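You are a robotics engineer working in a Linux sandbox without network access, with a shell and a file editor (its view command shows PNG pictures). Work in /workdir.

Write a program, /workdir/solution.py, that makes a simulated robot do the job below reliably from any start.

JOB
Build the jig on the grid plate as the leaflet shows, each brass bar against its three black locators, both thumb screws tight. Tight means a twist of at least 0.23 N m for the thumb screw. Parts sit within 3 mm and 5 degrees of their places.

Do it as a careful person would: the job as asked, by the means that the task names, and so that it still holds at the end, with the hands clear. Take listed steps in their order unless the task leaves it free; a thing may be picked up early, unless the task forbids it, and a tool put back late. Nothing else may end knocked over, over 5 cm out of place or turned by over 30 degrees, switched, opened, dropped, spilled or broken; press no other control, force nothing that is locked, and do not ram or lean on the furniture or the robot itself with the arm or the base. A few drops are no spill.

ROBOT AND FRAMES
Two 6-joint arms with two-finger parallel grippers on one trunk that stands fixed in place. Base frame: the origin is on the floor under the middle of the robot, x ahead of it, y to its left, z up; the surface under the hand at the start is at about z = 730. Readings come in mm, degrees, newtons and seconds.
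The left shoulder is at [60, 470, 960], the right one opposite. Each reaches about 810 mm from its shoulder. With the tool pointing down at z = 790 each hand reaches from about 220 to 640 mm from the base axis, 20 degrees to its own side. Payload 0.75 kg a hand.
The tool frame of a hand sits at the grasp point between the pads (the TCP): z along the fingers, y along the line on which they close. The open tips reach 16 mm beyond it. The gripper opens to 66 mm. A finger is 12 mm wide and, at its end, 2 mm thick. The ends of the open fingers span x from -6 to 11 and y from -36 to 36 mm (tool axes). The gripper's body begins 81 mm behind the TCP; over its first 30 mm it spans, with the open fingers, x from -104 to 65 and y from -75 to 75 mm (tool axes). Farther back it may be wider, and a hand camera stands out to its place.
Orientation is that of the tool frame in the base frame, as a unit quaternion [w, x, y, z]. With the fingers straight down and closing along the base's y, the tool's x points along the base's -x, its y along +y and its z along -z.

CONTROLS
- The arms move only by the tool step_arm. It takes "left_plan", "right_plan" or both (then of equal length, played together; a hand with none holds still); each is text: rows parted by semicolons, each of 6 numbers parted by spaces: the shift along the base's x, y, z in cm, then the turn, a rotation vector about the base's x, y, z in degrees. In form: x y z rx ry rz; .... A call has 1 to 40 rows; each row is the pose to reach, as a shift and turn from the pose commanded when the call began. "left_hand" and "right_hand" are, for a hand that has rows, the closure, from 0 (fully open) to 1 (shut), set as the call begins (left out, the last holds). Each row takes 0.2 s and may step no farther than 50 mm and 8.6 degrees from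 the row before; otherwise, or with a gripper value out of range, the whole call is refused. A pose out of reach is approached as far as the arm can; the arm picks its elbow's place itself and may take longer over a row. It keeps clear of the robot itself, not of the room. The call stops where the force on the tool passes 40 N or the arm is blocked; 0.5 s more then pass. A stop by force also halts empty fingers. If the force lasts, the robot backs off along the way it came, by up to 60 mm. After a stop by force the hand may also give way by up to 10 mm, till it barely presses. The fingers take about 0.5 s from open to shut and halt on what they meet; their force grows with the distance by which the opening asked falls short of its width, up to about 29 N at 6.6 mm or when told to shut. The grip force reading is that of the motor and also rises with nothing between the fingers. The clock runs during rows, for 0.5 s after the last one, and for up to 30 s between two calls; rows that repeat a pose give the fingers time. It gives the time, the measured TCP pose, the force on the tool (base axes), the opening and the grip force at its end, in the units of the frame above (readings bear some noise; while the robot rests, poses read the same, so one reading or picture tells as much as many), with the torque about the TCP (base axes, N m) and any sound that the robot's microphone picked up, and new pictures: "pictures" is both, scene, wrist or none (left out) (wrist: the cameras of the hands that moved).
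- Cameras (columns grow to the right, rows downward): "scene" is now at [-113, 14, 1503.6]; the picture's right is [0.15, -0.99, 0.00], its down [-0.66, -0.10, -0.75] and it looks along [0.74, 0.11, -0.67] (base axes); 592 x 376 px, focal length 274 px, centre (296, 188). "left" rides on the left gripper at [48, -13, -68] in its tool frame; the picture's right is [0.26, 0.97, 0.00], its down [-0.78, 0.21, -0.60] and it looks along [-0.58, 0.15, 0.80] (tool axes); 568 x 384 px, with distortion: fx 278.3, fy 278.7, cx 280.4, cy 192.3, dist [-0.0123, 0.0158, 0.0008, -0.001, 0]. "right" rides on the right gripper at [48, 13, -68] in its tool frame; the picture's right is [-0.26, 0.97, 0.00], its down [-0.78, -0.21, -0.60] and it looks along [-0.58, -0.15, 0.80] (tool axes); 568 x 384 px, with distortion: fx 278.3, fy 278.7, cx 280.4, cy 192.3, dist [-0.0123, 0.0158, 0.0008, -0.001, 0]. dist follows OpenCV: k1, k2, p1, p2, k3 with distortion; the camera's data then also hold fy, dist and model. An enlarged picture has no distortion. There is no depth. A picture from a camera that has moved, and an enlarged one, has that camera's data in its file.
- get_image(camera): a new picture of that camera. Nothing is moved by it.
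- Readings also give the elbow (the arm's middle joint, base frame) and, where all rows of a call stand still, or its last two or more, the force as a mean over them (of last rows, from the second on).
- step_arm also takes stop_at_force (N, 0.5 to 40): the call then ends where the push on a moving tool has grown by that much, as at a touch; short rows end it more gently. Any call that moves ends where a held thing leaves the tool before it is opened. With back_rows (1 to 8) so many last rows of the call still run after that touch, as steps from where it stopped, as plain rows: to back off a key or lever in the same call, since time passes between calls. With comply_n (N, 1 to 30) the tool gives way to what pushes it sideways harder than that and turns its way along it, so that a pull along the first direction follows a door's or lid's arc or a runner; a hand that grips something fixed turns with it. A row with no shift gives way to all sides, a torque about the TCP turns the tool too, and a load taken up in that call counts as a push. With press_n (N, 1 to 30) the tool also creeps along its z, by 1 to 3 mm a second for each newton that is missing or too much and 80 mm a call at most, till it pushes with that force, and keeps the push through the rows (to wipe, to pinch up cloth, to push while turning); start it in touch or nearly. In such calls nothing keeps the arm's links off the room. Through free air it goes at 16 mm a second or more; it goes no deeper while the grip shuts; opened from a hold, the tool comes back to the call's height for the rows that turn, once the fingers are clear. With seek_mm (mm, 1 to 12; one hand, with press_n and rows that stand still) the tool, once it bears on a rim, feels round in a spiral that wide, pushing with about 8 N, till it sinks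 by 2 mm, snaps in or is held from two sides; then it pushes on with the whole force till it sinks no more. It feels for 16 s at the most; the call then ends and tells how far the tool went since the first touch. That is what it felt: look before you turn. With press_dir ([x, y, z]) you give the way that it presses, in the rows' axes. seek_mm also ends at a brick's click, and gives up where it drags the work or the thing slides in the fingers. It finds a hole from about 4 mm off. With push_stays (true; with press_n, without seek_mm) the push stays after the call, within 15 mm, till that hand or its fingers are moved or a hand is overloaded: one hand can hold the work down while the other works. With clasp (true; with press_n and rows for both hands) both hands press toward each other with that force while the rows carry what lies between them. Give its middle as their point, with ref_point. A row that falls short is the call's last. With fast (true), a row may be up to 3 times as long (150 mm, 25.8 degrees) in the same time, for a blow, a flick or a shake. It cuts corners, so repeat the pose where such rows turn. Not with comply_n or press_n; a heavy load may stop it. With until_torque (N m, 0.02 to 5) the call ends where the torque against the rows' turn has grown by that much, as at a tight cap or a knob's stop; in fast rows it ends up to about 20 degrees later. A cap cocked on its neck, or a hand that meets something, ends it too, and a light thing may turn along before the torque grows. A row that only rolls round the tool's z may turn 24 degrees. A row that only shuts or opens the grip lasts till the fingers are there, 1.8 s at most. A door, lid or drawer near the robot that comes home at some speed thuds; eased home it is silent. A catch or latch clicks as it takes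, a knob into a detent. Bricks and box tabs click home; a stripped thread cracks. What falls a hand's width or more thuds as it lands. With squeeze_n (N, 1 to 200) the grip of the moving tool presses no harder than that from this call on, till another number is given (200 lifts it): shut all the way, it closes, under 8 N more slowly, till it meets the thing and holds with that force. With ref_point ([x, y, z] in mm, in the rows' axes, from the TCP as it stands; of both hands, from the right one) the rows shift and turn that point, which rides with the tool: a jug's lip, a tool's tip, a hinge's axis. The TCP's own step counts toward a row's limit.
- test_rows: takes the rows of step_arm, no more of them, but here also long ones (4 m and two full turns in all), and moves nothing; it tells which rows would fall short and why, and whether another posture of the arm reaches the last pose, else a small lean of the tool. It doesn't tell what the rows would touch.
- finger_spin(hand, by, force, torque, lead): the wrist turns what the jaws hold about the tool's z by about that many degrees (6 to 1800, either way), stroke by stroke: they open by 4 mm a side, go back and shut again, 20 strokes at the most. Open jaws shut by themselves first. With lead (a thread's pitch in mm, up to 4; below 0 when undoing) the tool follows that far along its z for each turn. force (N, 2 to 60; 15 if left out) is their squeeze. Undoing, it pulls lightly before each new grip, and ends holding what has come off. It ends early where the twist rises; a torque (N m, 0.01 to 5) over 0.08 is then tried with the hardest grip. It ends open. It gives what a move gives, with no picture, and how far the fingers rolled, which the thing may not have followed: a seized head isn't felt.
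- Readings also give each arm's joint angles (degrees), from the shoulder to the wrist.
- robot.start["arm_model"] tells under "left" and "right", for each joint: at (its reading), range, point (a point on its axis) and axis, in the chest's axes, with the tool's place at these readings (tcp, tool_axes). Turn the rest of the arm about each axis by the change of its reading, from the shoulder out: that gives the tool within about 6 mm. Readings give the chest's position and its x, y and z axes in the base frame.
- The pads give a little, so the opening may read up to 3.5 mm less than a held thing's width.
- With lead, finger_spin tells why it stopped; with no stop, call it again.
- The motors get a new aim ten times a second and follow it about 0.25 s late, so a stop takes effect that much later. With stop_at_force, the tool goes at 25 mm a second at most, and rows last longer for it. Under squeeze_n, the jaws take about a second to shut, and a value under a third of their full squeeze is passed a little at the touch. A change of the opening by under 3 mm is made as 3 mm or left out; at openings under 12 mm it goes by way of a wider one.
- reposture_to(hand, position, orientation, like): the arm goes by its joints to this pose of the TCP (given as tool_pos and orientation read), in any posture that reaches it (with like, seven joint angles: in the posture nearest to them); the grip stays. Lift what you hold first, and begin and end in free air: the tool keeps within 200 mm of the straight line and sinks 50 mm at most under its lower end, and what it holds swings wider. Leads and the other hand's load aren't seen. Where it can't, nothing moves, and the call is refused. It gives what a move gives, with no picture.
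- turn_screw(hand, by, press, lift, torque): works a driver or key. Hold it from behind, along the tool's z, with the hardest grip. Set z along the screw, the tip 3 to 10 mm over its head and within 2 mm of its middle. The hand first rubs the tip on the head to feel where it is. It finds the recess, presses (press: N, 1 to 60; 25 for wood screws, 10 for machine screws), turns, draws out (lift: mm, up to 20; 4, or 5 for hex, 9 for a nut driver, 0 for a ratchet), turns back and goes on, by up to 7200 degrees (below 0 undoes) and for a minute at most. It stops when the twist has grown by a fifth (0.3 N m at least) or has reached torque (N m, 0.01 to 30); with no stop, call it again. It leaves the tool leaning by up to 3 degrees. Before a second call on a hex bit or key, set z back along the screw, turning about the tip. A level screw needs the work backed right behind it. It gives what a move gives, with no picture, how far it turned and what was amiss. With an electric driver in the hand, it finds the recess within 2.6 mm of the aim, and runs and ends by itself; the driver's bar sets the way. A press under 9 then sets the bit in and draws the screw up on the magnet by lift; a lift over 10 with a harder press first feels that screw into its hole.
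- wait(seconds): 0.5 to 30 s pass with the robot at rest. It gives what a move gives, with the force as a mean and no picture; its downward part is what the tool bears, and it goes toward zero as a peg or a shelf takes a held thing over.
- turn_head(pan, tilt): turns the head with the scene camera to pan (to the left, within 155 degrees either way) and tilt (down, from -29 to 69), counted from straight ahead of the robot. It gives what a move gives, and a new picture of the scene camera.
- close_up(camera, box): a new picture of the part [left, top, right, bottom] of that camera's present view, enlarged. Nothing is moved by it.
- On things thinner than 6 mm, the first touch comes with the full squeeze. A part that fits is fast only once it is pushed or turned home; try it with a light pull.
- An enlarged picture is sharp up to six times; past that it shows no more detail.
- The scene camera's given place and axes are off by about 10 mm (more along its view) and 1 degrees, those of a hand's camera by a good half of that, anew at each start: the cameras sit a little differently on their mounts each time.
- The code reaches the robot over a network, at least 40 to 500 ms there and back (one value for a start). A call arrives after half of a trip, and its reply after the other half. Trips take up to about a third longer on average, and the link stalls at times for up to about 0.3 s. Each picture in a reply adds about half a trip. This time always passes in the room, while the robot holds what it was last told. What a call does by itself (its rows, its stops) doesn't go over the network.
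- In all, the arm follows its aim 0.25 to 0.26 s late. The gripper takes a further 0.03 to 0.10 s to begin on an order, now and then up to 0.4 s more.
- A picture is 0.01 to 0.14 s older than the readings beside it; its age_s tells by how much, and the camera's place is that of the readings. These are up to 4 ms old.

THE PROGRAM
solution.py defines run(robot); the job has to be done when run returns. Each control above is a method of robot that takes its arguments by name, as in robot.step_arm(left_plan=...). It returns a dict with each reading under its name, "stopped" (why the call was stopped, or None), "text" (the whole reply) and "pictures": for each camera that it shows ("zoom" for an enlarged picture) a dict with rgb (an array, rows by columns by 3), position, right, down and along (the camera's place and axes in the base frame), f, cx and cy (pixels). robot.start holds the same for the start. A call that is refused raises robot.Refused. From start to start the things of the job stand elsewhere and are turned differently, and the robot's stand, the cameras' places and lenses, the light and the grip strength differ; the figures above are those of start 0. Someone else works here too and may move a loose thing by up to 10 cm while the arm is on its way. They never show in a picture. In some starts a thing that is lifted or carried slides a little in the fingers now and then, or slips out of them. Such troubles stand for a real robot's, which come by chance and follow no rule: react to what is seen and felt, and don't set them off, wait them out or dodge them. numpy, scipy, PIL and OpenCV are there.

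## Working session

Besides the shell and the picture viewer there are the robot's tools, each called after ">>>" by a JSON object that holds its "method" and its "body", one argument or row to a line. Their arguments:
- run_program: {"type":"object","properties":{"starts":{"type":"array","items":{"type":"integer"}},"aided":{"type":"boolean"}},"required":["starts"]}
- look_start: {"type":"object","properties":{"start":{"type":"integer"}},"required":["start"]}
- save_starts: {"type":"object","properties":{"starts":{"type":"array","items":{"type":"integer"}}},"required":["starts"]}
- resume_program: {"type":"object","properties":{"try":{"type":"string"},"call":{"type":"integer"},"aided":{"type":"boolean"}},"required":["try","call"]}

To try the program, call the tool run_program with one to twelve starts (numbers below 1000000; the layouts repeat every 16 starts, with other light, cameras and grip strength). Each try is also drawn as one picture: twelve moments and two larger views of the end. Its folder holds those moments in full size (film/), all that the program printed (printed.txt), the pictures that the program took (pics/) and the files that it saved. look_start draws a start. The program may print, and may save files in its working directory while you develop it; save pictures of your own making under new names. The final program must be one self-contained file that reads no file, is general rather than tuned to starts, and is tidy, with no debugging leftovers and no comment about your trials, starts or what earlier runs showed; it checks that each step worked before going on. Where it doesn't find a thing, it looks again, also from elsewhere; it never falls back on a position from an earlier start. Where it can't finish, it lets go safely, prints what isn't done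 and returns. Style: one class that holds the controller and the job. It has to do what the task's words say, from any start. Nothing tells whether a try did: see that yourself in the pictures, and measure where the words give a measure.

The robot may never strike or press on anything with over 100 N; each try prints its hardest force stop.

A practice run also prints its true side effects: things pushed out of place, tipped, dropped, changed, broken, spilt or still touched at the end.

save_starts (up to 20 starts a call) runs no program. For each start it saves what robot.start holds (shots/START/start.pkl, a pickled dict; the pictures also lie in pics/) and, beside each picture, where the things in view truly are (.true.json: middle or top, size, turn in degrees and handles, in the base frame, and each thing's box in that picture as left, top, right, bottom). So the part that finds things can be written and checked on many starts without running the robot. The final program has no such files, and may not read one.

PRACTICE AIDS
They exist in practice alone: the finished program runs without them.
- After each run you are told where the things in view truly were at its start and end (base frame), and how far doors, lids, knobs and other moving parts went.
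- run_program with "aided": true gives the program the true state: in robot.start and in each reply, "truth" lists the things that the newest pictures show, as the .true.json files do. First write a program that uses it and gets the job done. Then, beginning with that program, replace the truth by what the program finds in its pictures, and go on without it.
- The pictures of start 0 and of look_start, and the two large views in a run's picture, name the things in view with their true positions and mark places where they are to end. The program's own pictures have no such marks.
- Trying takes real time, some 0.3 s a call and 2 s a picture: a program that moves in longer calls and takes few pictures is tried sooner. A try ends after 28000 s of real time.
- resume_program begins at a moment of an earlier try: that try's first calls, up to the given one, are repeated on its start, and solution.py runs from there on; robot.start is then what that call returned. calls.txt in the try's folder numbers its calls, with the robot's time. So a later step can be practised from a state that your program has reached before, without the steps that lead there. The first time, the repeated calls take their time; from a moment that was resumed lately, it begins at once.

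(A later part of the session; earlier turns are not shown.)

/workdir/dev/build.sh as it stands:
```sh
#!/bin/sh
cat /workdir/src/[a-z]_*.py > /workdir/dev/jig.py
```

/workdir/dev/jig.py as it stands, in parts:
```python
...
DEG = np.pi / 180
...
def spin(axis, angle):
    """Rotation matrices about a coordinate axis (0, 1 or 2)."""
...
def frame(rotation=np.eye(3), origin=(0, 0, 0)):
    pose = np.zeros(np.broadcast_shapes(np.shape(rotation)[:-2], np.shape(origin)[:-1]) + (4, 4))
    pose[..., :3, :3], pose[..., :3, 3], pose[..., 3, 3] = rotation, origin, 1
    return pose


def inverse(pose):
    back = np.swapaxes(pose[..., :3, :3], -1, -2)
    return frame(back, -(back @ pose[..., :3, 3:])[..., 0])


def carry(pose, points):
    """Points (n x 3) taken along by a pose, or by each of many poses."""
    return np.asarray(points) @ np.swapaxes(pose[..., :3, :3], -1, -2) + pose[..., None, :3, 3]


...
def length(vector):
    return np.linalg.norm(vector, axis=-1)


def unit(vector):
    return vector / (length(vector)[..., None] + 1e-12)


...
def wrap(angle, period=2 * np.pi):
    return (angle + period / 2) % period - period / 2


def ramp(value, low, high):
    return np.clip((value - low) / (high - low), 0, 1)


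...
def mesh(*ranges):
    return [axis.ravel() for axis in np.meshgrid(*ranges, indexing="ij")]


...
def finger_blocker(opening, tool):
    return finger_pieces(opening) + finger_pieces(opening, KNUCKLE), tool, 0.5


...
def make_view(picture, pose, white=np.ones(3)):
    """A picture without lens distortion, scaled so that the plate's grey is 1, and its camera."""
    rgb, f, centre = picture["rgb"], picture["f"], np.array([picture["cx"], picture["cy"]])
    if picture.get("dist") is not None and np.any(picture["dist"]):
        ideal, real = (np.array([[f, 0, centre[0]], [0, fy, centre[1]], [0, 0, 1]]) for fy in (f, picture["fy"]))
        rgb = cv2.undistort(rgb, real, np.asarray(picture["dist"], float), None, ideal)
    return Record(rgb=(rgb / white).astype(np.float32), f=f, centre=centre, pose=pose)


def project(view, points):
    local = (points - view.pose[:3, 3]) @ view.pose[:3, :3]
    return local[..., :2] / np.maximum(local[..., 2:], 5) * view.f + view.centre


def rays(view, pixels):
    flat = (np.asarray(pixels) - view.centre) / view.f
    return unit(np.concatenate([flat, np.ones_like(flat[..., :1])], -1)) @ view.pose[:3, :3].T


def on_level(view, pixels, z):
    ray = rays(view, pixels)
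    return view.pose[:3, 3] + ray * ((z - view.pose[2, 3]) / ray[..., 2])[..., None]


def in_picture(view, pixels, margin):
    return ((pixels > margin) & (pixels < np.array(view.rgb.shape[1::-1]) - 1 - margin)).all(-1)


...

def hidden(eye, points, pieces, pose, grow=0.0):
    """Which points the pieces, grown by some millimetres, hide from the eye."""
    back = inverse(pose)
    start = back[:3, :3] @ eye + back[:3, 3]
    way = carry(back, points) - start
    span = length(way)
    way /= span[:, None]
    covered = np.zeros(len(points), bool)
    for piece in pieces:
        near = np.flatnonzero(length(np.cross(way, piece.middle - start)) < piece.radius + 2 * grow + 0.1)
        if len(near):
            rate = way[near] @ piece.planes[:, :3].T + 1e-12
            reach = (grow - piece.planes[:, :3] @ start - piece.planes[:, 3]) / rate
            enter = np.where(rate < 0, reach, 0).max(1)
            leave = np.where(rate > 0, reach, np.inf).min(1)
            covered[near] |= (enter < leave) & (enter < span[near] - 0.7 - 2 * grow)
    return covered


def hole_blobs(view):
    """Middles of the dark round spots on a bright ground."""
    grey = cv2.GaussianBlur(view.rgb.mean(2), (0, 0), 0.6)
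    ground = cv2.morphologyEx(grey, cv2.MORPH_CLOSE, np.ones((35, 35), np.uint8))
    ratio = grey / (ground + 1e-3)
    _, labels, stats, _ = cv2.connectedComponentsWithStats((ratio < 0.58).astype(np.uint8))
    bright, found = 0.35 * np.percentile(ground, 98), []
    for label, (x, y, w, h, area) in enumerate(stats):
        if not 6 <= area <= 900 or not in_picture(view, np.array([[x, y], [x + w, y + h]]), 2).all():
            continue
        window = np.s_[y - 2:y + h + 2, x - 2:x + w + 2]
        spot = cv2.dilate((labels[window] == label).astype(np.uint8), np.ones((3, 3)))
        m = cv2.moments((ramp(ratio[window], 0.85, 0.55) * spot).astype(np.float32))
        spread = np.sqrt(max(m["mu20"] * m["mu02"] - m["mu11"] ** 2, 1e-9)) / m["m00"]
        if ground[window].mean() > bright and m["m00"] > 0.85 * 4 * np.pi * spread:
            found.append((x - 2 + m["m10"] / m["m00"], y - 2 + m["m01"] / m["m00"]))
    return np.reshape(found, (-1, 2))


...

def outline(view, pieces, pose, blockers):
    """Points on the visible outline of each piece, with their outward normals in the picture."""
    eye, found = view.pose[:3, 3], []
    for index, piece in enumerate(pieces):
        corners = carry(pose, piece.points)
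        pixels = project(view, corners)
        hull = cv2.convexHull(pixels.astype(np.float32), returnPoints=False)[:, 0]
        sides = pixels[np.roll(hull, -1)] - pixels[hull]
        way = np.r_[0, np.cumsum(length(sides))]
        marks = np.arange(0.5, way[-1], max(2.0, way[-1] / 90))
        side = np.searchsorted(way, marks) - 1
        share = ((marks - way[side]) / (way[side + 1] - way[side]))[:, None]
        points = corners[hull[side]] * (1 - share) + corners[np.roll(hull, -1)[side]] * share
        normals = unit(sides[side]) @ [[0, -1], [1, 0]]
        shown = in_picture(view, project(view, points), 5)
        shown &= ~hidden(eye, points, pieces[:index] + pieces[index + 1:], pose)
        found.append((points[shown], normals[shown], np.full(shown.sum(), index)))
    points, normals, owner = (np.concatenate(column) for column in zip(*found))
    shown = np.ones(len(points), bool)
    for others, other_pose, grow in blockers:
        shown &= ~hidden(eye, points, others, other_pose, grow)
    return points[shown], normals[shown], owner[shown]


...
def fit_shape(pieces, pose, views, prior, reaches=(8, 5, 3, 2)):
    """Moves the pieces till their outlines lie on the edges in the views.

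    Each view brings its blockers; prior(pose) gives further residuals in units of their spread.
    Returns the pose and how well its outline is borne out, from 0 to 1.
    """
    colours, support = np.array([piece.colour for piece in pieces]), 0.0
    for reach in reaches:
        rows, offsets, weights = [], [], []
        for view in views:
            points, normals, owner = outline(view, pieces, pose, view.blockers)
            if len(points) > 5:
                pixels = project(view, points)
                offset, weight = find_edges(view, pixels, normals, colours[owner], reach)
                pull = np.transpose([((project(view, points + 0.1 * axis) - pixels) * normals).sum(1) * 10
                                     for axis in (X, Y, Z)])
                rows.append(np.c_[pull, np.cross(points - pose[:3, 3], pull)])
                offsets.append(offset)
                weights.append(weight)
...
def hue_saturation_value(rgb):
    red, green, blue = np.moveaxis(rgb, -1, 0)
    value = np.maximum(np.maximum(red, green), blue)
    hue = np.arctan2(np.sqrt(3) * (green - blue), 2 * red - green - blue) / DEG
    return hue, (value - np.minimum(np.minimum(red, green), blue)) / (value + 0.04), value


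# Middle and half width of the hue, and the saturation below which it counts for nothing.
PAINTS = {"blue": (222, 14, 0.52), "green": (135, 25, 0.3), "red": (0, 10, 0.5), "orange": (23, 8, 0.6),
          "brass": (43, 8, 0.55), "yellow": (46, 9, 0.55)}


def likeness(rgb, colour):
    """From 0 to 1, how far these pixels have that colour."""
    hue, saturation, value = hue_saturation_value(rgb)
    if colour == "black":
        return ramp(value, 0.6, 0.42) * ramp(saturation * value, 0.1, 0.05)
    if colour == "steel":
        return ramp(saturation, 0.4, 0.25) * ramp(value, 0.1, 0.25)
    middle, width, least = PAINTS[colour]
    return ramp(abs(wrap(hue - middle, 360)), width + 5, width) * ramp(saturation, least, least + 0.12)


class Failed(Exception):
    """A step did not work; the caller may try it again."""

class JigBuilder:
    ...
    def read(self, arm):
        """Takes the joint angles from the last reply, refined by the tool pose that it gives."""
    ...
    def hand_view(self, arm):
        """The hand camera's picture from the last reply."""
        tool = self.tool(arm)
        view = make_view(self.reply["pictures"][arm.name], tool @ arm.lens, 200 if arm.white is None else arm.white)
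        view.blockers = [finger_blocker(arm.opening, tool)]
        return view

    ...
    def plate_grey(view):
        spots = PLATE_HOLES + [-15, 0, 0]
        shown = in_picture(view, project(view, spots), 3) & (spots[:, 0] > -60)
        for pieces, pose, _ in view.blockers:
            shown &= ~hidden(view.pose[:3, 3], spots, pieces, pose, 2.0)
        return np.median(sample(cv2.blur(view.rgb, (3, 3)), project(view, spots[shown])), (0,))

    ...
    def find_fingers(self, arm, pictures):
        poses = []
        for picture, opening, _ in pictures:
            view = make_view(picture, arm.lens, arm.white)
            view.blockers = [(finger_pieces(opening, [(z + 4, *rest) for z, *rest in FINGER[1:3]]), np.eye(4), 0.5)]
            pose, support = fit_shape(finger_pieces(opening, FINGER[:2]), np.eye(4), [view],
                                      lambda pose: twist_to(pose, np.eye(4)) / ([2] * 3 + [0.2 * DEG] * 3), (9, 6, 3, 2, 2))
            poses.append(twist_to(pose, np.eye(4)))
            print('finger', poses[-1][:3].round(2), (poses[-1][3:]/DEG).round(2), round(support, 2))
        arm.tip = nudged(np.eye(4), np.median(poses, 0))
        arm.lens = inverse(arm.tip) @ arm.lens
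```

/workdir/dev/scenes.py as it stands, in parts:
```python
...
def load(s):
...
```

View /workdir/pics/a.png

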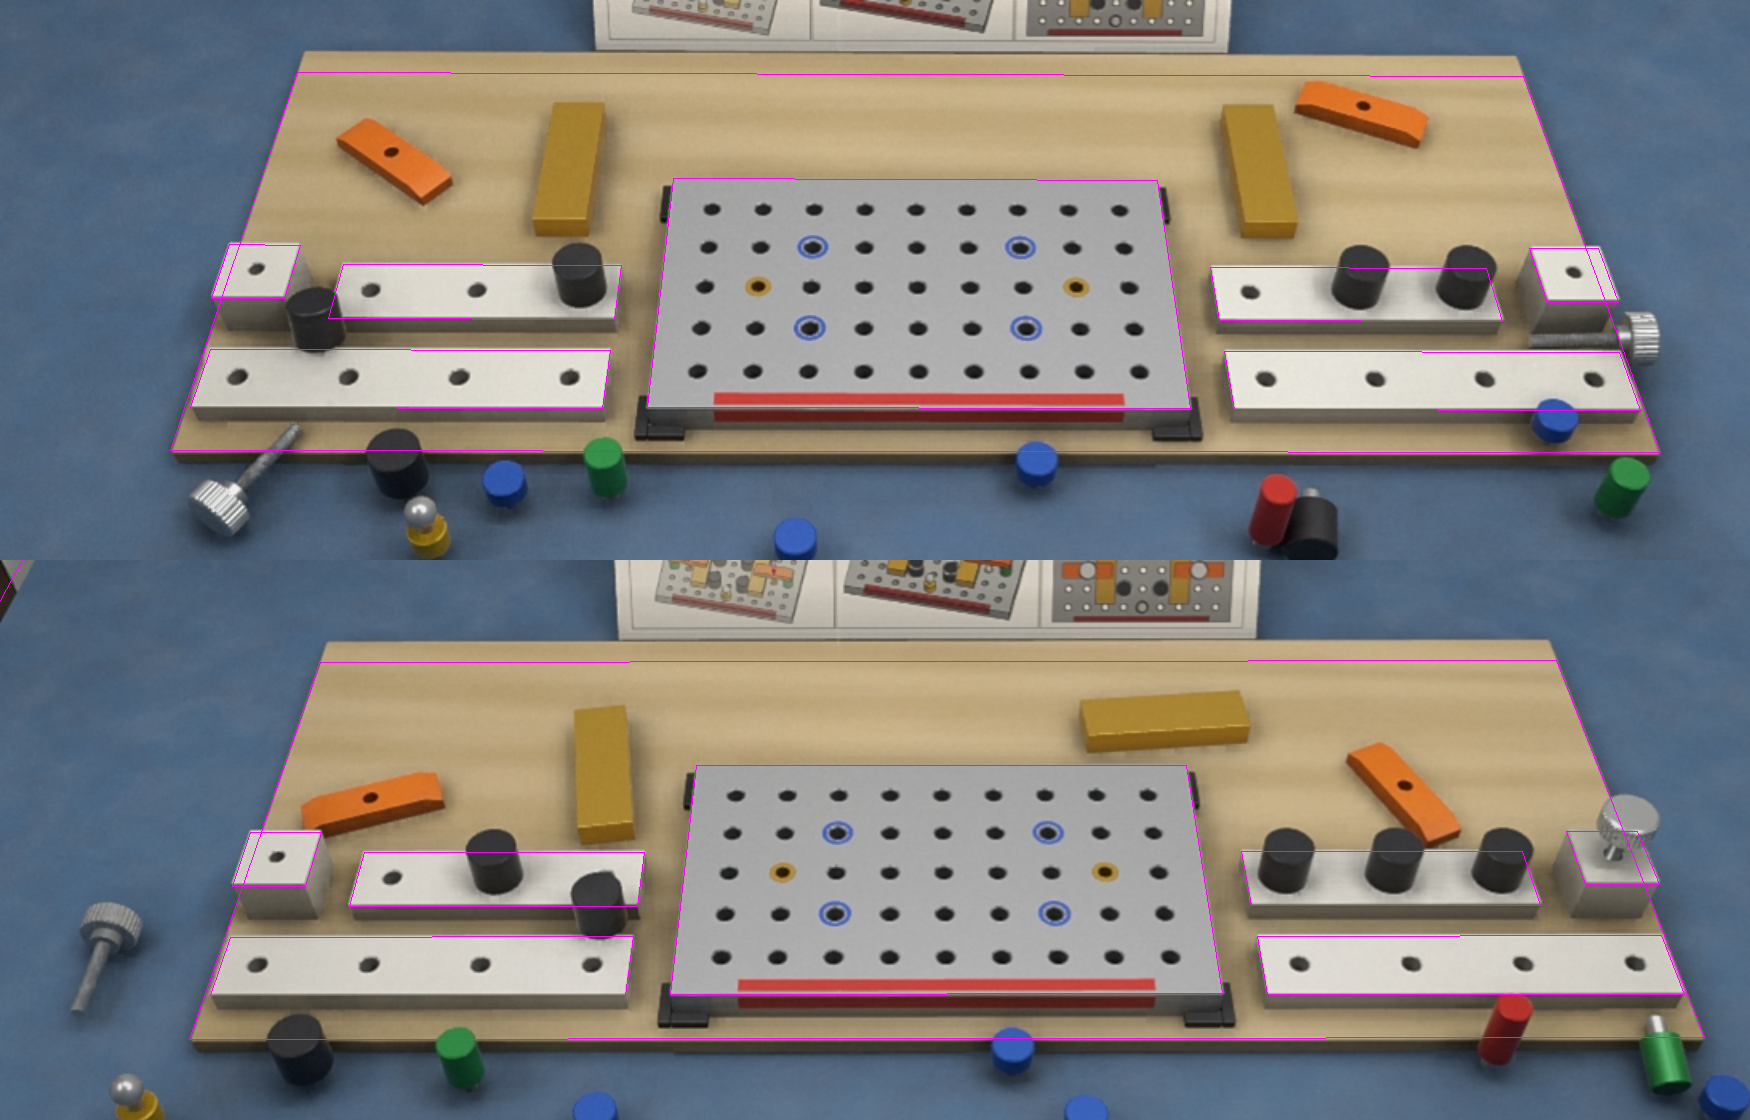

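```bash
cd /workdir/src; cat > b_shapes.py <<'E'

# ---------------------------------------------------------------- shapes

def solid(points, colour, rough=None, skin=None):
    """A convex piece: its corners, bounding planes, points spread over its surface and a ball round it."""
    points = np.array(points, float)
    planes = np.unique(ConvexHull(points if rough is None else rough).equations.round(4) + 0.0, axis=0)
    middle = (points.min(0) + points.max(0)) / 2
    return Record(points=points, planes=planes, colour=colour, skin=skin, middle=middle,
                  radius=length(points - middle).max())


def rings(profile, count):
    angle = np.arange(count) * 2 * np.pi / count
    return np.vstack([np.c_[r * np.cos(angle), r * np.sin(angle), np.full(count, z)] for z, r in profile])


def spread(low, high, pitch):
    return np.linspace(low, high, 2 + int(abs(high - low) / pitch))


def cylinder(diameter, low, high, colour, foot=0.3, top=1.0):
    r = diameter / 2
    skin = np.vstack([rings([(z, r) for z in spread(low, high, 6)], 14), rings([(low, r / 2), (high, r / 2)], 5)])
    return solid(rings([(low, r - foot), (low + foot, r), (high - top, r), (high, r - top)], 48), colour,
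                 rings([(low, r), (high, r)], 18), skin)


def sphere(diameter, height, colour):
    def points(count):
        angle = np.linspace(0.15, np.pi - 0.15, count // 2)
        return rings(np.c_[height + np.cos(angle) * diameter / 2, np.sin(angle) * diameter / 2], count)
    return solid(points(32), colour, points(12), points(10))


def shell(x, y, z, pitch):
    """Points on the faces of a box."""
    points = np.transpose(mesh(*(spread(*span, pitch) for span in (x, y, z))))
    return points[((points == points.min(0)) | (points == points.max(0))).any(1)]


def box(x, y, z, colour, pitch=None):
    return solid(np.transpose(mesh(x, y, z)), colour, skin=pitch and shell(x, y, z, pitch))


def peg(diameter, height, colour, *extra):
    return [cylinder(diameter, 0, height, colour), cylinder(9.8, -PIN, 0.4, "steel", 1.0, 0.1), *extra]


def part_kind(name, count, pieces, width, grip, is_round=True):
    """width lies between the jaws; grip is the stretch (along z if round, else x) that they may take."""
    skin = np.vstack([piece.skin for piece in pieces])
    return Record(name=name, count=count, pieces=pieces, width=width, grip=grip, is_round=is_round, skin=skin,
                  middle=pieces[0].middle, colour=pieces[0].colour, foot=skin[:, 2].min(), top=skin[:, 2].max(),
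                  radius=length(skin - pieces[0].middle).max())


PIN = 12.0
STRAP_CORNERS = [(x * end, y, z) for end in (-1, 1) for y in (-12, 12) for x, z in ((40, 0), (40, 7.5), (30, 12))]
BAR = part_kind("brass bar", 2, [box((-50, 50), (-16, 16), (0, 16), "brass", 7)], 32, (-50, 50), False)
STRAP = part_kind("strap", 2, [solid(STRAP_CORNERS, "orange", skin=shell((-40, 40), (-12, 12), (0, 12), 7))],
                  24, (-40, 40), False)
PAD = part_kind("pad", 4, peg(22, 12, "blue"), 22, (0, 12))
POST = part_kind("heel post", 2, peg(20, 28, "green"), 20, (0, 28))
RED_PIN = part_kind("red pin", 1, peg(18, 40, "red"), 18, (0, 40))
BALL = part_kind("datum ball", 1, peg(20, 14, "brass", cylinder(7.5, 13.6, 23, "steel", 0.1, 0.1),
                                      sphere(16, 29, "steel")), 20, (0, 14))
LOCATOR = part_kind("locator", 6, peg(28, 26, "black"), 28, (0, 26))
SCREW = part_kind("thumb screw", 2, [cylinder(33, 7, 21, "steel", 1.0, 1.5), cylinder(8, -50, 0.4, "steel", 1.0, 0.1),
                                     cylinder(17, 0, 7.4, "steel", 0.3, 0.1)], 33, (7, 21))
KINDS = [BAR, STRAP, PAD, POST, RED_PIN, BALL, LOCATOR, SCREW]

TABLE_TOP, BOARD_TOP, RACK_TOP, BLOCK_TOP = -32.0, -20.0, -6.0, 11.0
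FIXTURES = [box((-400, 420), (-700, 700), (-90, TABLE_TOP), "table"),
            box((-99, 221), (-400, 400), (-60, BOARD_TOP), "wood"),
            box((-85, 85), (-145, 145), (-60, 0), "grey"),
            box((228, 330), (-230, 230), (-60, 300), "leaflet")]
for _side in (-1, 1):
    FIXTURES += [box((-81, -41), (170 * _side, 390 * _side), (-60, RACK_TOP), "white"),
                 box((-19, 21), (170 * _side, 330 * _side), (-60, RACK_TOP), "white"),
                 box((-19, 21), (350 * _side, 390 * _side), (-60, BLOCK_TOP), "white"),
                 box((-93, -66), (126 * _side, 153 * _side), (-60, -12), "black"),
                 box((66, 93), (126 * _side, 153 * _side), (-60, -12), "black")]
STRIPE = box((-87, -72), (-112, 112), (-16, 1), "red")
PLATE_HOLES = np.transpose(mesh(np.arange(-2, 3) * 30.0, np.arange(-4, 5) * 30.0, [0]))
RACK_HOLES = np.array([(x, y * side, RACK_TOP) for side in (-1, 1) for x, count in ((-61, 4), (1, 3))
                       for y in 190 + 60 * np.arange(count)])
BLOCK_HOLES = np.array([(1, 370 * side, BLOCK_TOP) for side in (-1, 1)])
HOLES = np.vstack([PLATE_HOLES, RACK_HOLES])
ORIGIN = np.eye(4)

# Sections of a finger: z in the tool frame, its span along x, and along y from the jaw's place outward.
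FINGER = [(16, (-1.7, 8.2), (0.1, 1.6)), (-12, (-11.6, 13.8), (2.9, 14.1)), (-30, (-18, 18), (4.7, 22)),
          (-81, (-32, 30), (4.7, 40))]
KNUCKLE = [(-27, (8, 24), (2, 30)), (-48, (8, 31), (2, 32))]


def finger_pieces(opening, sections=FINGER):
    return [solid([(x, side * (opening / 2 + y), z) for z, xs, ys in pair for x in xs for y in ys], "finger")
            for pair in zip(sections, sections[1:]) for side in (-1, 1)]


def distance(points, bodies, far=30.0):
    """From each point to the nearest of the bodies (pieces and pose), at most far; below 0 inside."""
    flat = points.reshape(-1, 3)
    nearest, low, high = np.full(len(flat), far), flat.min(0) - far, flat.max(0) + far
    for pieces, pose in bodies:
        for piece in pieces:
            corners = carry(pose, piece.points)
            first, last = corners.min(0), corners.max(0)
            if (first < high).all() and (last > low).all():
                near = np.flatnonzero(flat[:, 2] < last[2] + far)
                for axis in (0, 1):
                    near = near[abs(2 * flat[near, axis] - first[axis] - last[axis]) < last[axis] - first[axis] + 2 * far]
                planes = piece.planes @ inverse(pose)
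                gaps = (planes[:, :3] @ flat[near].T + planes[:, 3:]).max(0)
                nearest[near] = np.minimum(nearest[near], gaps)
    return nearest.reshape(points.shape[:-1])


def cast(eye, ways, pieces, pose, grow=0.0):
    """How far rays from the eye go till they meet one of the pieces, and which one (-1 for none)."""
    start, ways = (eye - pose[:3, 3]) @ pose[:3, :3], ways @ pose[:3, :3]
    depth, which = np.full(len(ways), np.inf), np.full(len(ways), -1)
    for index, piece in enumerate(pieces):
        toward = piece.middle - start
        near = np.flatnonzero(toward @ toward - (ways @ toward) ** 2 < (piece.radius + 2 * grow + 0.1) ** 2)
        rate = piece.planes[:, :3] @ ways[near].T + 1e-12
        reach = (grow - piece.planes[:, :3] @ start - piece.planes[:, 3])[:, None] / rate
        enter, leave = np.where(rate < 0, reach, 0).max(0), np.where(rate > 0, reach, np.inf).min(0)
        hit = (enter < leave) & (enter < depth[near])
        depth[near[hit]], which[near[hit]] = enter[hit], index
    return depth, which


def hidden(eye, points, bodies, grow=0.0):
    """Which points the bodies, grown by some millimetres, hide from the eye."""
    covered, ways, span = np.zeros(len(points), bool), unit(points - eye), length(points - eye)
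    for pieces, pose in bodies:
        covered |= cast(eye, ways, pieces, pose, grow)[0] < span - 0.7 - 2 * grow
    return covered

E
python3 - <<'E'
s=open('c_vision.py').read()
a=s.index("def hidden("); b=s.index("def hole_blobs"); s=s[:a]+s[b:]
s=s.replace("def outline(view, pieces, pose, blockers):","def outline(view, pieces, pose):")
s=s.replace("hidden(eye, points, pieces[:index] + pieces[index + 1:], pose)","hidden(eye, points, [(pieces[:index] + pieces[index + 1:], pose)])")
s=s.replace("""    shown = np.ones(len(points), bool)
    for others, other_pose, grow in blockers:
        shown &= ~hidden(eye, points, others, other_pose, grow)
""","""    shown = ~hidden(eye, points, view.blockers, 0.4)
""")
s=s.replace("outline(view, pieces, pose, view.blockers)","outline(view, pieces, pose)")
s=s.replace("f=f, centre=centre, pose=pose)","f=f, centre=centre, pose=pose, blockers=[])")
a=s.index("# Middle and half width")
s=s[:a]+'''# Middle and half width of the hue, and the saturation below which it counts for nothing.
PAINTS = {"blue": (223, 12, 0.45), "green": (131, 28, 0.25), "red": (0, 9, 0.42), "orange": (23, 8, 0.56),
          "brass": (44, 9, 0.5)}


def likeness(rgb, colour):
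    """From 0 to 1, how far these pixels have that colour."""
    hue, saturation, value = hue_saturation_value(rgb)
    if colour == "finger":
        return ramp(value, 0.7, 0.5)
    if colour == "black":
        return ramp(value, 0.52, 0.42) * ramp(saturation * (value + 0.04), 0.1, 0.06)
    if colour == "steel":
        return ramp(saturation, 0.25, 0.16) * ramp(value, 0.25, 0.42)
    middle, width, least = PAINTS[colour]
    return ramp(abs(wrap(hue - middle, 360)), width + 5, width) * ramp(saturation, least, least + 0.12)

'''
open('c_vision.py','w').write(s)
s=open('m_control.py').read()
s=s.replace("view.blockers = [finger_blocker(arm.opening, tool)]","view.blockers = [(finger_pieces(arm.opening) + finger_pieces(arm.opening, KNUCKLE), tool)]")
s=s.replace("""        for pieces, pose, _ in view.blockers:
            shown &= ~hidden(view.pose[:3, 3], spots, pieces, pose, 2.0)
""","""        shown &= ~hidden(view.pose[:3, 3], spots, view.blockers, 2.0)
""").replace("FINGER[1:3]]), np.eye(4), 0.5)]","FINGER[1:3]]), ORIGIN)]")
open('m_control.py','w').write(s)
E
cat > d_finder.py <<'E'

# ---------------------------------------------------------------- finding parts

def crop(view, point, reach):
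    """The part of the view within reach of a point, at about a pixel to the millimetre."""
    sharp = view.f / max((point - view.pose[:3, 3]) @ view.pose[:3, 2], 40)
    scale = min(1.0, 1.1 / sharp)
    half = int(reach * sharp * scale)
    centre = (view.centre - np.round(project(view, point))) * scale + half
    rgb = view.rgb if scale > 0.7 else cv2.GaussianBlur(view.rgb, (0, 0), 0.4 / scale)
    rgb = cv2.warpAffine(rgb, np.c_[scale * np.eye(2), centre - scale * view.centre], (2 * half, 2 * half))
    return Record(rgb=rgb, f=view.f * scale, centre=centre, pose=view.pose, blockers=view.blockers)


def weigh_colours(view, colours):
    """Gives the view, for each colour, how far each pixel speaks for (1) or against (-1) a part of it."""
    shape, eye = view.rgb.shape[:2], view.pose[:3, 3]
    view.ways = rays(view, np.dstack(np.meshgrid(range(shape[1]), range(shape[0]))))
    ways = view.ways.reshape(-1, 3)
    depth, which = cast(eye, ways, FIXTURES, ORIGIN)
    spots = eye + ways * np.minimum(depth, 3000)[:, None]
    ground = np.array([piece.colour for piece in FIXTURES] + ["none"])[which]
    level = spots[:, 2] > np.array([piece.points[:, 2].max() for piece in FIXTURES] + [0])[which] - 0.1
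    value, expected = view.rgb.max(2).ravel(), np.zeros(len(ways), np.float32)
    for face in [(ground == name) & (level == top) for name in ("grey", "white") for top in (False, True)]:
        expected[face] = np.percentile(value[face], 60) if face.any() else 0
    to_hole = cKDTree(np.vstack([HOLES, BLOCK_HOLES])).query(spots, distance_upper_bound=12)[0]
    marks = {"black": (ground == "black") | (to_hole < 6), "steel": (ground == "black") | (to_hole < 6),
             "red": distance(spots, [([STRIPE], ORIGIN)], 1.0) < 0,
             "blue": (ground == "grey") & (to_hole < 9.5), "brass": (ground == "grey") & (to_hole < 9.5)}
    blind = (value == 0) | (ground == "leaflet") | (ground == "none")
    for pieces, pose in view.blockers:
        if pieces is not FIXTURES:
            reach = cast(eye, ways, pieces, pose, 1.0)[0]
            blind |= (reach < depth) & (pieces[0].colour == "finger")
            depth = np.minimum(depth, reach)
    view.depth, view.evidence = depth.reshape(shape), {}
    smooth, patch = cv2.GaussianBlur(view.rgb, (0, 0), 0.6), np.ones((5, 5), np.uint8)
    painted = np.max([likeness(smooth, colour) for colour in PAINTS], 0)
    for colour in colours:
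        evidence = likeness(smooth, colour)
        against = 1 - 0.6 * painted
        if colour == "steel":
            expected = expected.reshape(shape)
            low, high = cv2.erode(expected, patch), cv2.dilate(expected, patch)
            plain = np.where(high == 0, 0, ramp(value.reshape(shape) / (low + 1e-3), 0.7, 0.88))
            shady = (high > 0) & (low < 0.8 * high) | (high > 0) & ~level.reshape(shape)
            against *= np.where(shady, 1 - 0.85 * evidence, 1)
            evidence = evidence * (1 - plain) * ~shady
        evidence = evidence - (1 - evidence) * against
        marked = cv2.dilate(marks.get(colour, blind).reshape(shape).astype(np.uint8), patch[:3, :3]) > 0
        view.evidence[colour] = np.where(blind.reshape(shape) | marked & (evidence > -0.5), 0, evidence).astype(np.float32)
    return view


def attitudes(kind):
    """Turns in which a part may rest, each with a name and how unlikely it is."""
    if not kind.is_round:
        level = [(spin(2, yaw), "level", 0.0) for yaw in np.arange(0, 180, 7.5) * DEG]
        rolled = [(spin(2, yaw) @ spin(0, roll * DEG), "askew", 0.12) for yaw in np.arange(0, 180, 15) * DEG
                  for roll in (-30, 30, 90, -90)]
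        return level + rolled
    slopes = [(78, 0.0), (100, 0.04), (58, 0.06), (35, 0.08)] if kind is SCREW else [
        (90, 0.02), (112, 0.03), (70, 0.05), (16, 0.05), (42, 0.1)]
    askew = [(spin(2, yaw) @ spin(1, slope * DEG), "askew", cost) for slope, cost in slopes
             for yaw in np.arange(0, 360, 12 if kind is SCREW else 20 if slope > 20 else 45) * DEG]
    return [(np.eye(3), "level", 0.0), (spin(0, np.pi), "inverted", 0.02)] + askew


def stamp_search(kind, view, pixel, depth, slack):
    """Lays the part's outline in each attitude over the evidence near a pixel; best fits first."""
    eye, found = view.pose[:3, 3], []
    middle = eye + rays(view, pixel) * depth
    half = int(kind.radius * view.f / ((middle - eye) @ view.pose[:3, 2]) * 1.15) + 4
    size = (2 * (half + slack) + 1,) * 2
    move = np.c_[np.eye(2), half + slack - np.asarray(pixel, float)]
    colours = {piece.colour for piece in kind.pieces}
    patches = {colour: cv2.warpAffine(view.evidence[colour], move, size) for colour in colours}
    for turn, stance, cost in attitudes(kind):
        pose = frame(turn, middle - turn @ kind.middle)
        stamps = {colour: np.zeros((2 * half + 1,) * 2, np.float32) for colour in colours}
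        for piece in sorted(kind.pieces, key=lambda piece: -length(carry(pose, [piece.middle])[0] - eye)):
            hull = cv2.convexHull(((project(view, carry(pose, piece.points)) - pixel + half) * 16).astype(np.int32))
            for colour in colours:
                cv2.fillConvexPoly(stamps[colour], hull, float(colour == piece.colour), shift=4)
        stamps[kind.colour] -= 0.25 * (cv2.dilate(stamps[kind.colour], np.ones((7, 7))) - stamps[kind.colour])
        score = sum(cv2.matchTemplate(patches[colour] + (colour != kind.colour) * np.float32(0.4),
                                      stamps[colour], cv2.TM_CCORR) for colour in colours)
        _, best, _, place = cv2.minMaxLoc(score)
        found.append((best * (1 - cost), turn, stance, cost, pixel + np.array(place) - slack))
    return sorted(found, key=lambda entry: -entry[0])


def rest_gap(kind, pose, supports):
    return distance(carry(pose, kind.skin), supports, 12.0).min()


def lay_down(kind, turn, view, pixel, supports):
    """The pose in which the part, brought down along the pixel's ray, first touches a support."""
    ray = rays(view, pixel)
    heights = np.arange(75, TABLE_TOP, -1.5)
    middles = view.pose[:3, 3] + ray * ((heights - view.pose[2, 3]) / min(ray[2], -0.1))[:, None]
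    poses = frame(turn, middles - turn @ kind.middle)
    gaps = distance(carry(poses, kind.skin[::2]), supports, 2.0).min(1)
    free = np.flatnonzero(gaps[:np.argmax(np.r_[gaps < -3.5, True])] > -0.7)
    return poses[free[-1] if len(free) else 0]


def stance_prior(kind, start, stance, supports):
    """What is known of a resting part, as residuals for fit_shape."""
    def prior(pose):
        lean = (pose[:3, 2] - start[:3, 2]) / (25 * DEG if stance == "askew" else 0.5 * DEG)
        if stance == "seated":
            return np.r_[lean, (pose[:3, 3] - start[:3, 3]) / 1.0]
        return np.r_[lean, rest_gap(kind, pose, supports) / 1.0]
    return prior


def coverage(kind, pose, view):
    """The evidence under the part, in square mm, the area that it shows, and where."""
    pixels = project(view, carry(pose, kind.skin))
    low, high = np.maximum(pixels.min(0) - 4, 0).astype(int), np.maximum(pixels.max(0) + 6, 1).astype(int)
    window = np.s_[low[1]:high[1], low[0]:high[0]]
    shape = view.depth[window].shape
    if min(shape) < 3:
        return 0.0, 1.0, window, np.zeros(shape, bool)
    depth, which = cast(view.pose[:3, 3], view.ways[window].reshape(-1, 3), kind.pieces, pose)
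    which = np.where(depth.reshape(shape) < view.depth[window] + 1.5, which.reshape(shape), -1)
    total = sum((view.evidence[piece.colour][window][which == index] + 0.4 * (piece.colour != kind.colour)).sum()
                for index, piece in enumerate(kind.pieces))
    rim = (cv2.dilate((which >= 0).astype(np.uint8), np.ones((7, 7))) > 0) & (which < 0)
    total -= 0.5 * np.maximum(view.evidence[kind.colour][window][rim], 0).sum()
    pixel_area = ((pose[:3, 3] - view.pose[:3, 3]) @ view.pose[:3, 2] / view.f) ** 2
    return total * pixel_area, max(np.sum(which >= 0), 1) * pixel_area, window, which >= 0


def locate(kind, view, coarse, pixel, supports, slack=14, guesses=()):
    """The part that best explains the evidence near a pixel of the coarse view, fitted to the sharp one."""
    depth = length(on_level(coarse, pixel, -10) - coarse.pose[:3, 3])
    if guesses:
        depth = length(carry(guesses[0].pose, [kind.middle])[0] - coarse.pose[:3, 3])
    stamps, starts = stamp_search(kind, coarse, pixel, depth, slack), []
    for rank, (score, turn, stance, cost, place) in enumerate(stamps):
        fresh = all(turn[:, 2] @ pose[:3, 2] < 0.9 or stance != other for pose, other, _ in starts)
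        if fresh and score >= 0.7 * stamps[0][0] and (len(starts) < 3 or stance != "askew"):
            starts.append((lay_down(kind, turn, coarse, place, supports), stance, cost))
    if kind.is_round:
        holes = BLOCK_HOLES + [0, 0, 19] if kind is SCREW else HOLES
        misses = length(project(coarse, holes + kind.middle) - stamps[0][4])
        starts += [(frame(origin=hole), "seated", -0.03) for hole in holes[misses < 7]]
    starts += [(guess.pose, guess.stance, guess.cost) for guess in guesses]
    scale, found = max(1.0, 0.6 * view.f / coarse.f), []
    for start, stance, cost in starts:
        pose, support = fit_shape(kind.pieces, start, [view], stance_prior(kind, start, stance, supports),
                                  (5 * scale, 3 * scale, 2 * scale, 2))
        total, area, _, _ = coverage(kind, pose, coarse)
        found.append(Record(kind=kind, pose=pose, stance=stance, cost=cost, support=support, fill=total / area,
                            area=area, score=max(total, 1) * (0.6 + support) * (1 - cost)))
    return max(found, key=lambda part: part.score, default=None)


def take_out(part, view):
    """Removes a part that has been found from the view's evidence."""
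    _, _, window, mask = coverage(part.kind, part.pose, view)
    if mask.any():
        mask = cv2.dilate(mask.astype(np.uint8), np.ones((4, 4))) > 0
        for colour, evidence in view.evidence.items():
            evidence[window][mask] = -0.3 if colour == part.kind.colour else -0.05


def find_parts(view, wanted, known, supports):
    """Looks all over the view for so many parts of each kind, besides the known ones."""
    weigh_colours(view, {piece.colour for kind, _ in wanted for piece in kind.pieces})
    found = []
    for part in known:
        take_out(part, view)
    for kind, count in wanted:
        size = int(0.8 * kind.width * view.f / length(view.pose[:3, 3])) | 1
        tried, hits = np.ones(view.depth.shape, np.float32), []
        for _ in range(count + 4):
            strength = cv2.blur(np.maximum(view.evidence[kind.colour], 0), (size, size)) * tried
            _, peak, _, pixel = cv2.minMaxLoc(strength)
            if peak < 0.2 or sum(part.fill > 0.55 for part in hits) >= count:
                break
            part = locate(kind, view, view, np.array(pixel), supports, int(kind.radius * 0.6) + 4)
            cv2.circle(tried, pixel, size // 2, 0, -1)
            if part and part.fill > 0.2 and part.support > 0.35:
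                hits.append(part)
                take_out(part, view)
        found += sorted(hits, key=lambda part: -part.score)[:count]
    return found

E
../dev/build.sh; cd ../dev; cat > show.py <<'E'
from jig import *
def draw(v,parts,z=1.5,gain=170,col=(255,0,255)):
    im=cv2.resize(np.clip(v.rgb*gain,0,255).astype(np.uint8),None,fx=z,fy=z)
    for p in parts:
        pts=outline(v,p.kind.pieces,p.pose)[0]
        for u in (project(v,pts)+.5)*z-.5: cv2.circle(im,tuple(u.round().astype(int)),0 if z<1.8 else 1,col,-1)
    return im
E
cat > t11.py <<'E'
from show import *
import pickle,time,sys
np.set_printoptions(precision=1,suppress=True,linewidth=200)
S=pickle.load(open('scenes.pkl','rb')); ims=[]
K={'pad':PAD,'locator':LOCATOR,'post':POST,'bar':BAR,'strap':STRAP}
for s in map(int,sys.argv[1:]):
    v,T=S[s]; sup=[(FIXTURES,ORIGIN)]; v.blockers=sup; t=time.time()
    P=find_parts(v,[(k,k.count) for k in KINDS],[],sup)
    txt='%d n=%d %.1fs'%(s,len(P),time.time()-t)
    for t in T:
        k=K.get(t.kind)
        if k is None or not in_picture(v,project(v,t.c),12): continue
        c=[(length(carry(p.pose,[[0,0,(k.top+k.foot)/2]])[0]-t.c),p) for p in P if p.kind is k]
        if not c: txt+=' | MISS %s'%t.kind; continue
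        d,p=min(c,key=lambda x:x[0]); tilt=np.arccos(p.pose[2,2].clip(-1,1))/DEG
        if d>3 or abs(tilt-t.tilt)>8 or p.fill<.5: txt+=' | %s %s d%.0f tilt %d/%d f%.2f s%.2f'%(t.kind,t.c[:2],d,tilt,t.tilt,p.fill,p.support)
    txt+=' ||'+''.join(' %s %s %d f%.2f s%.2f;'%(p.kind.name[-4:],p.pose[:3,3].round().astype(int),np.arccos(p.pose[2,2].clip(-1,1))/DEG,p.fill,p.support) for p in P if p.kind in(SCREW,) or (p.kind is BALL or p.kind is RED_PIN) and p.fill<.5)
    print(txt,flush=True); ims.append(draw(v,P,1.5)[30:600,:1680])
cv2.imwrite('../pics/a.png',np.vstack(ims[:3])[...,::-1])
E
sed -i 's/p.kind in(SCREW,)/p.kind is SCREW/' t11.py; python3 t11.py 0 3 4 2>&1 | tail
```

```text
0 n=19 3.8s | pad [-115.   -3.] d8 tilt 80/0 f0.86 s0.72 | pad [-116.  106.] d2 tilt 17/0 f0.91 s0.86 | post [-106.  412.] d24 tilt 91/0 f0.75 s0.82 || crew [ -94 -314   37] 34 f0.58 s0.55;
3 n=20 3.1s | pad [-160.   64.] d2 tilt 12/0 f0.97 s0.87 | pad [-125.  217.] d2 tilt 12/0 f0.93 s0.89 | locator [  1. 190.] d9 tilt 74/0 f0.64 s0.86 | locator [-117.  273.] d8 tilt 72/0 f0.71 s0.71 | locator [-32. 331.] d2 tilt 0/16 f0.81 s0.71 || crew [ -35 -385   -3] 101 f0.50 s0.54; crew [-124  354  -13] 98 f0.55 s0.37;
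4 n=17 4.3s | pad [-108.  243.] d8 tilt 82/0 f0.75 s0.76 | pad [-117.  373.] d2 tilt 17/0 f0.84 s0.82 | locator [-32. 243.] d2 tilt 0/15 f0.67 s0.73 | pad [-155.  -46.] d2 tilt 14/0 f0.95 s0.88 | pad [-124. -292.] d2 tilt 15/0 f0.90 s0.90 | locator [ -95. -181.] d2 tilt 8/0 f0.77 s0.86 | locator [   1. -250.] d9 tilt 75/0 f0.57 s0.87 | locator [ -28. -325.] d81 tilt 75/15 f0.57 s0.87 ||
```

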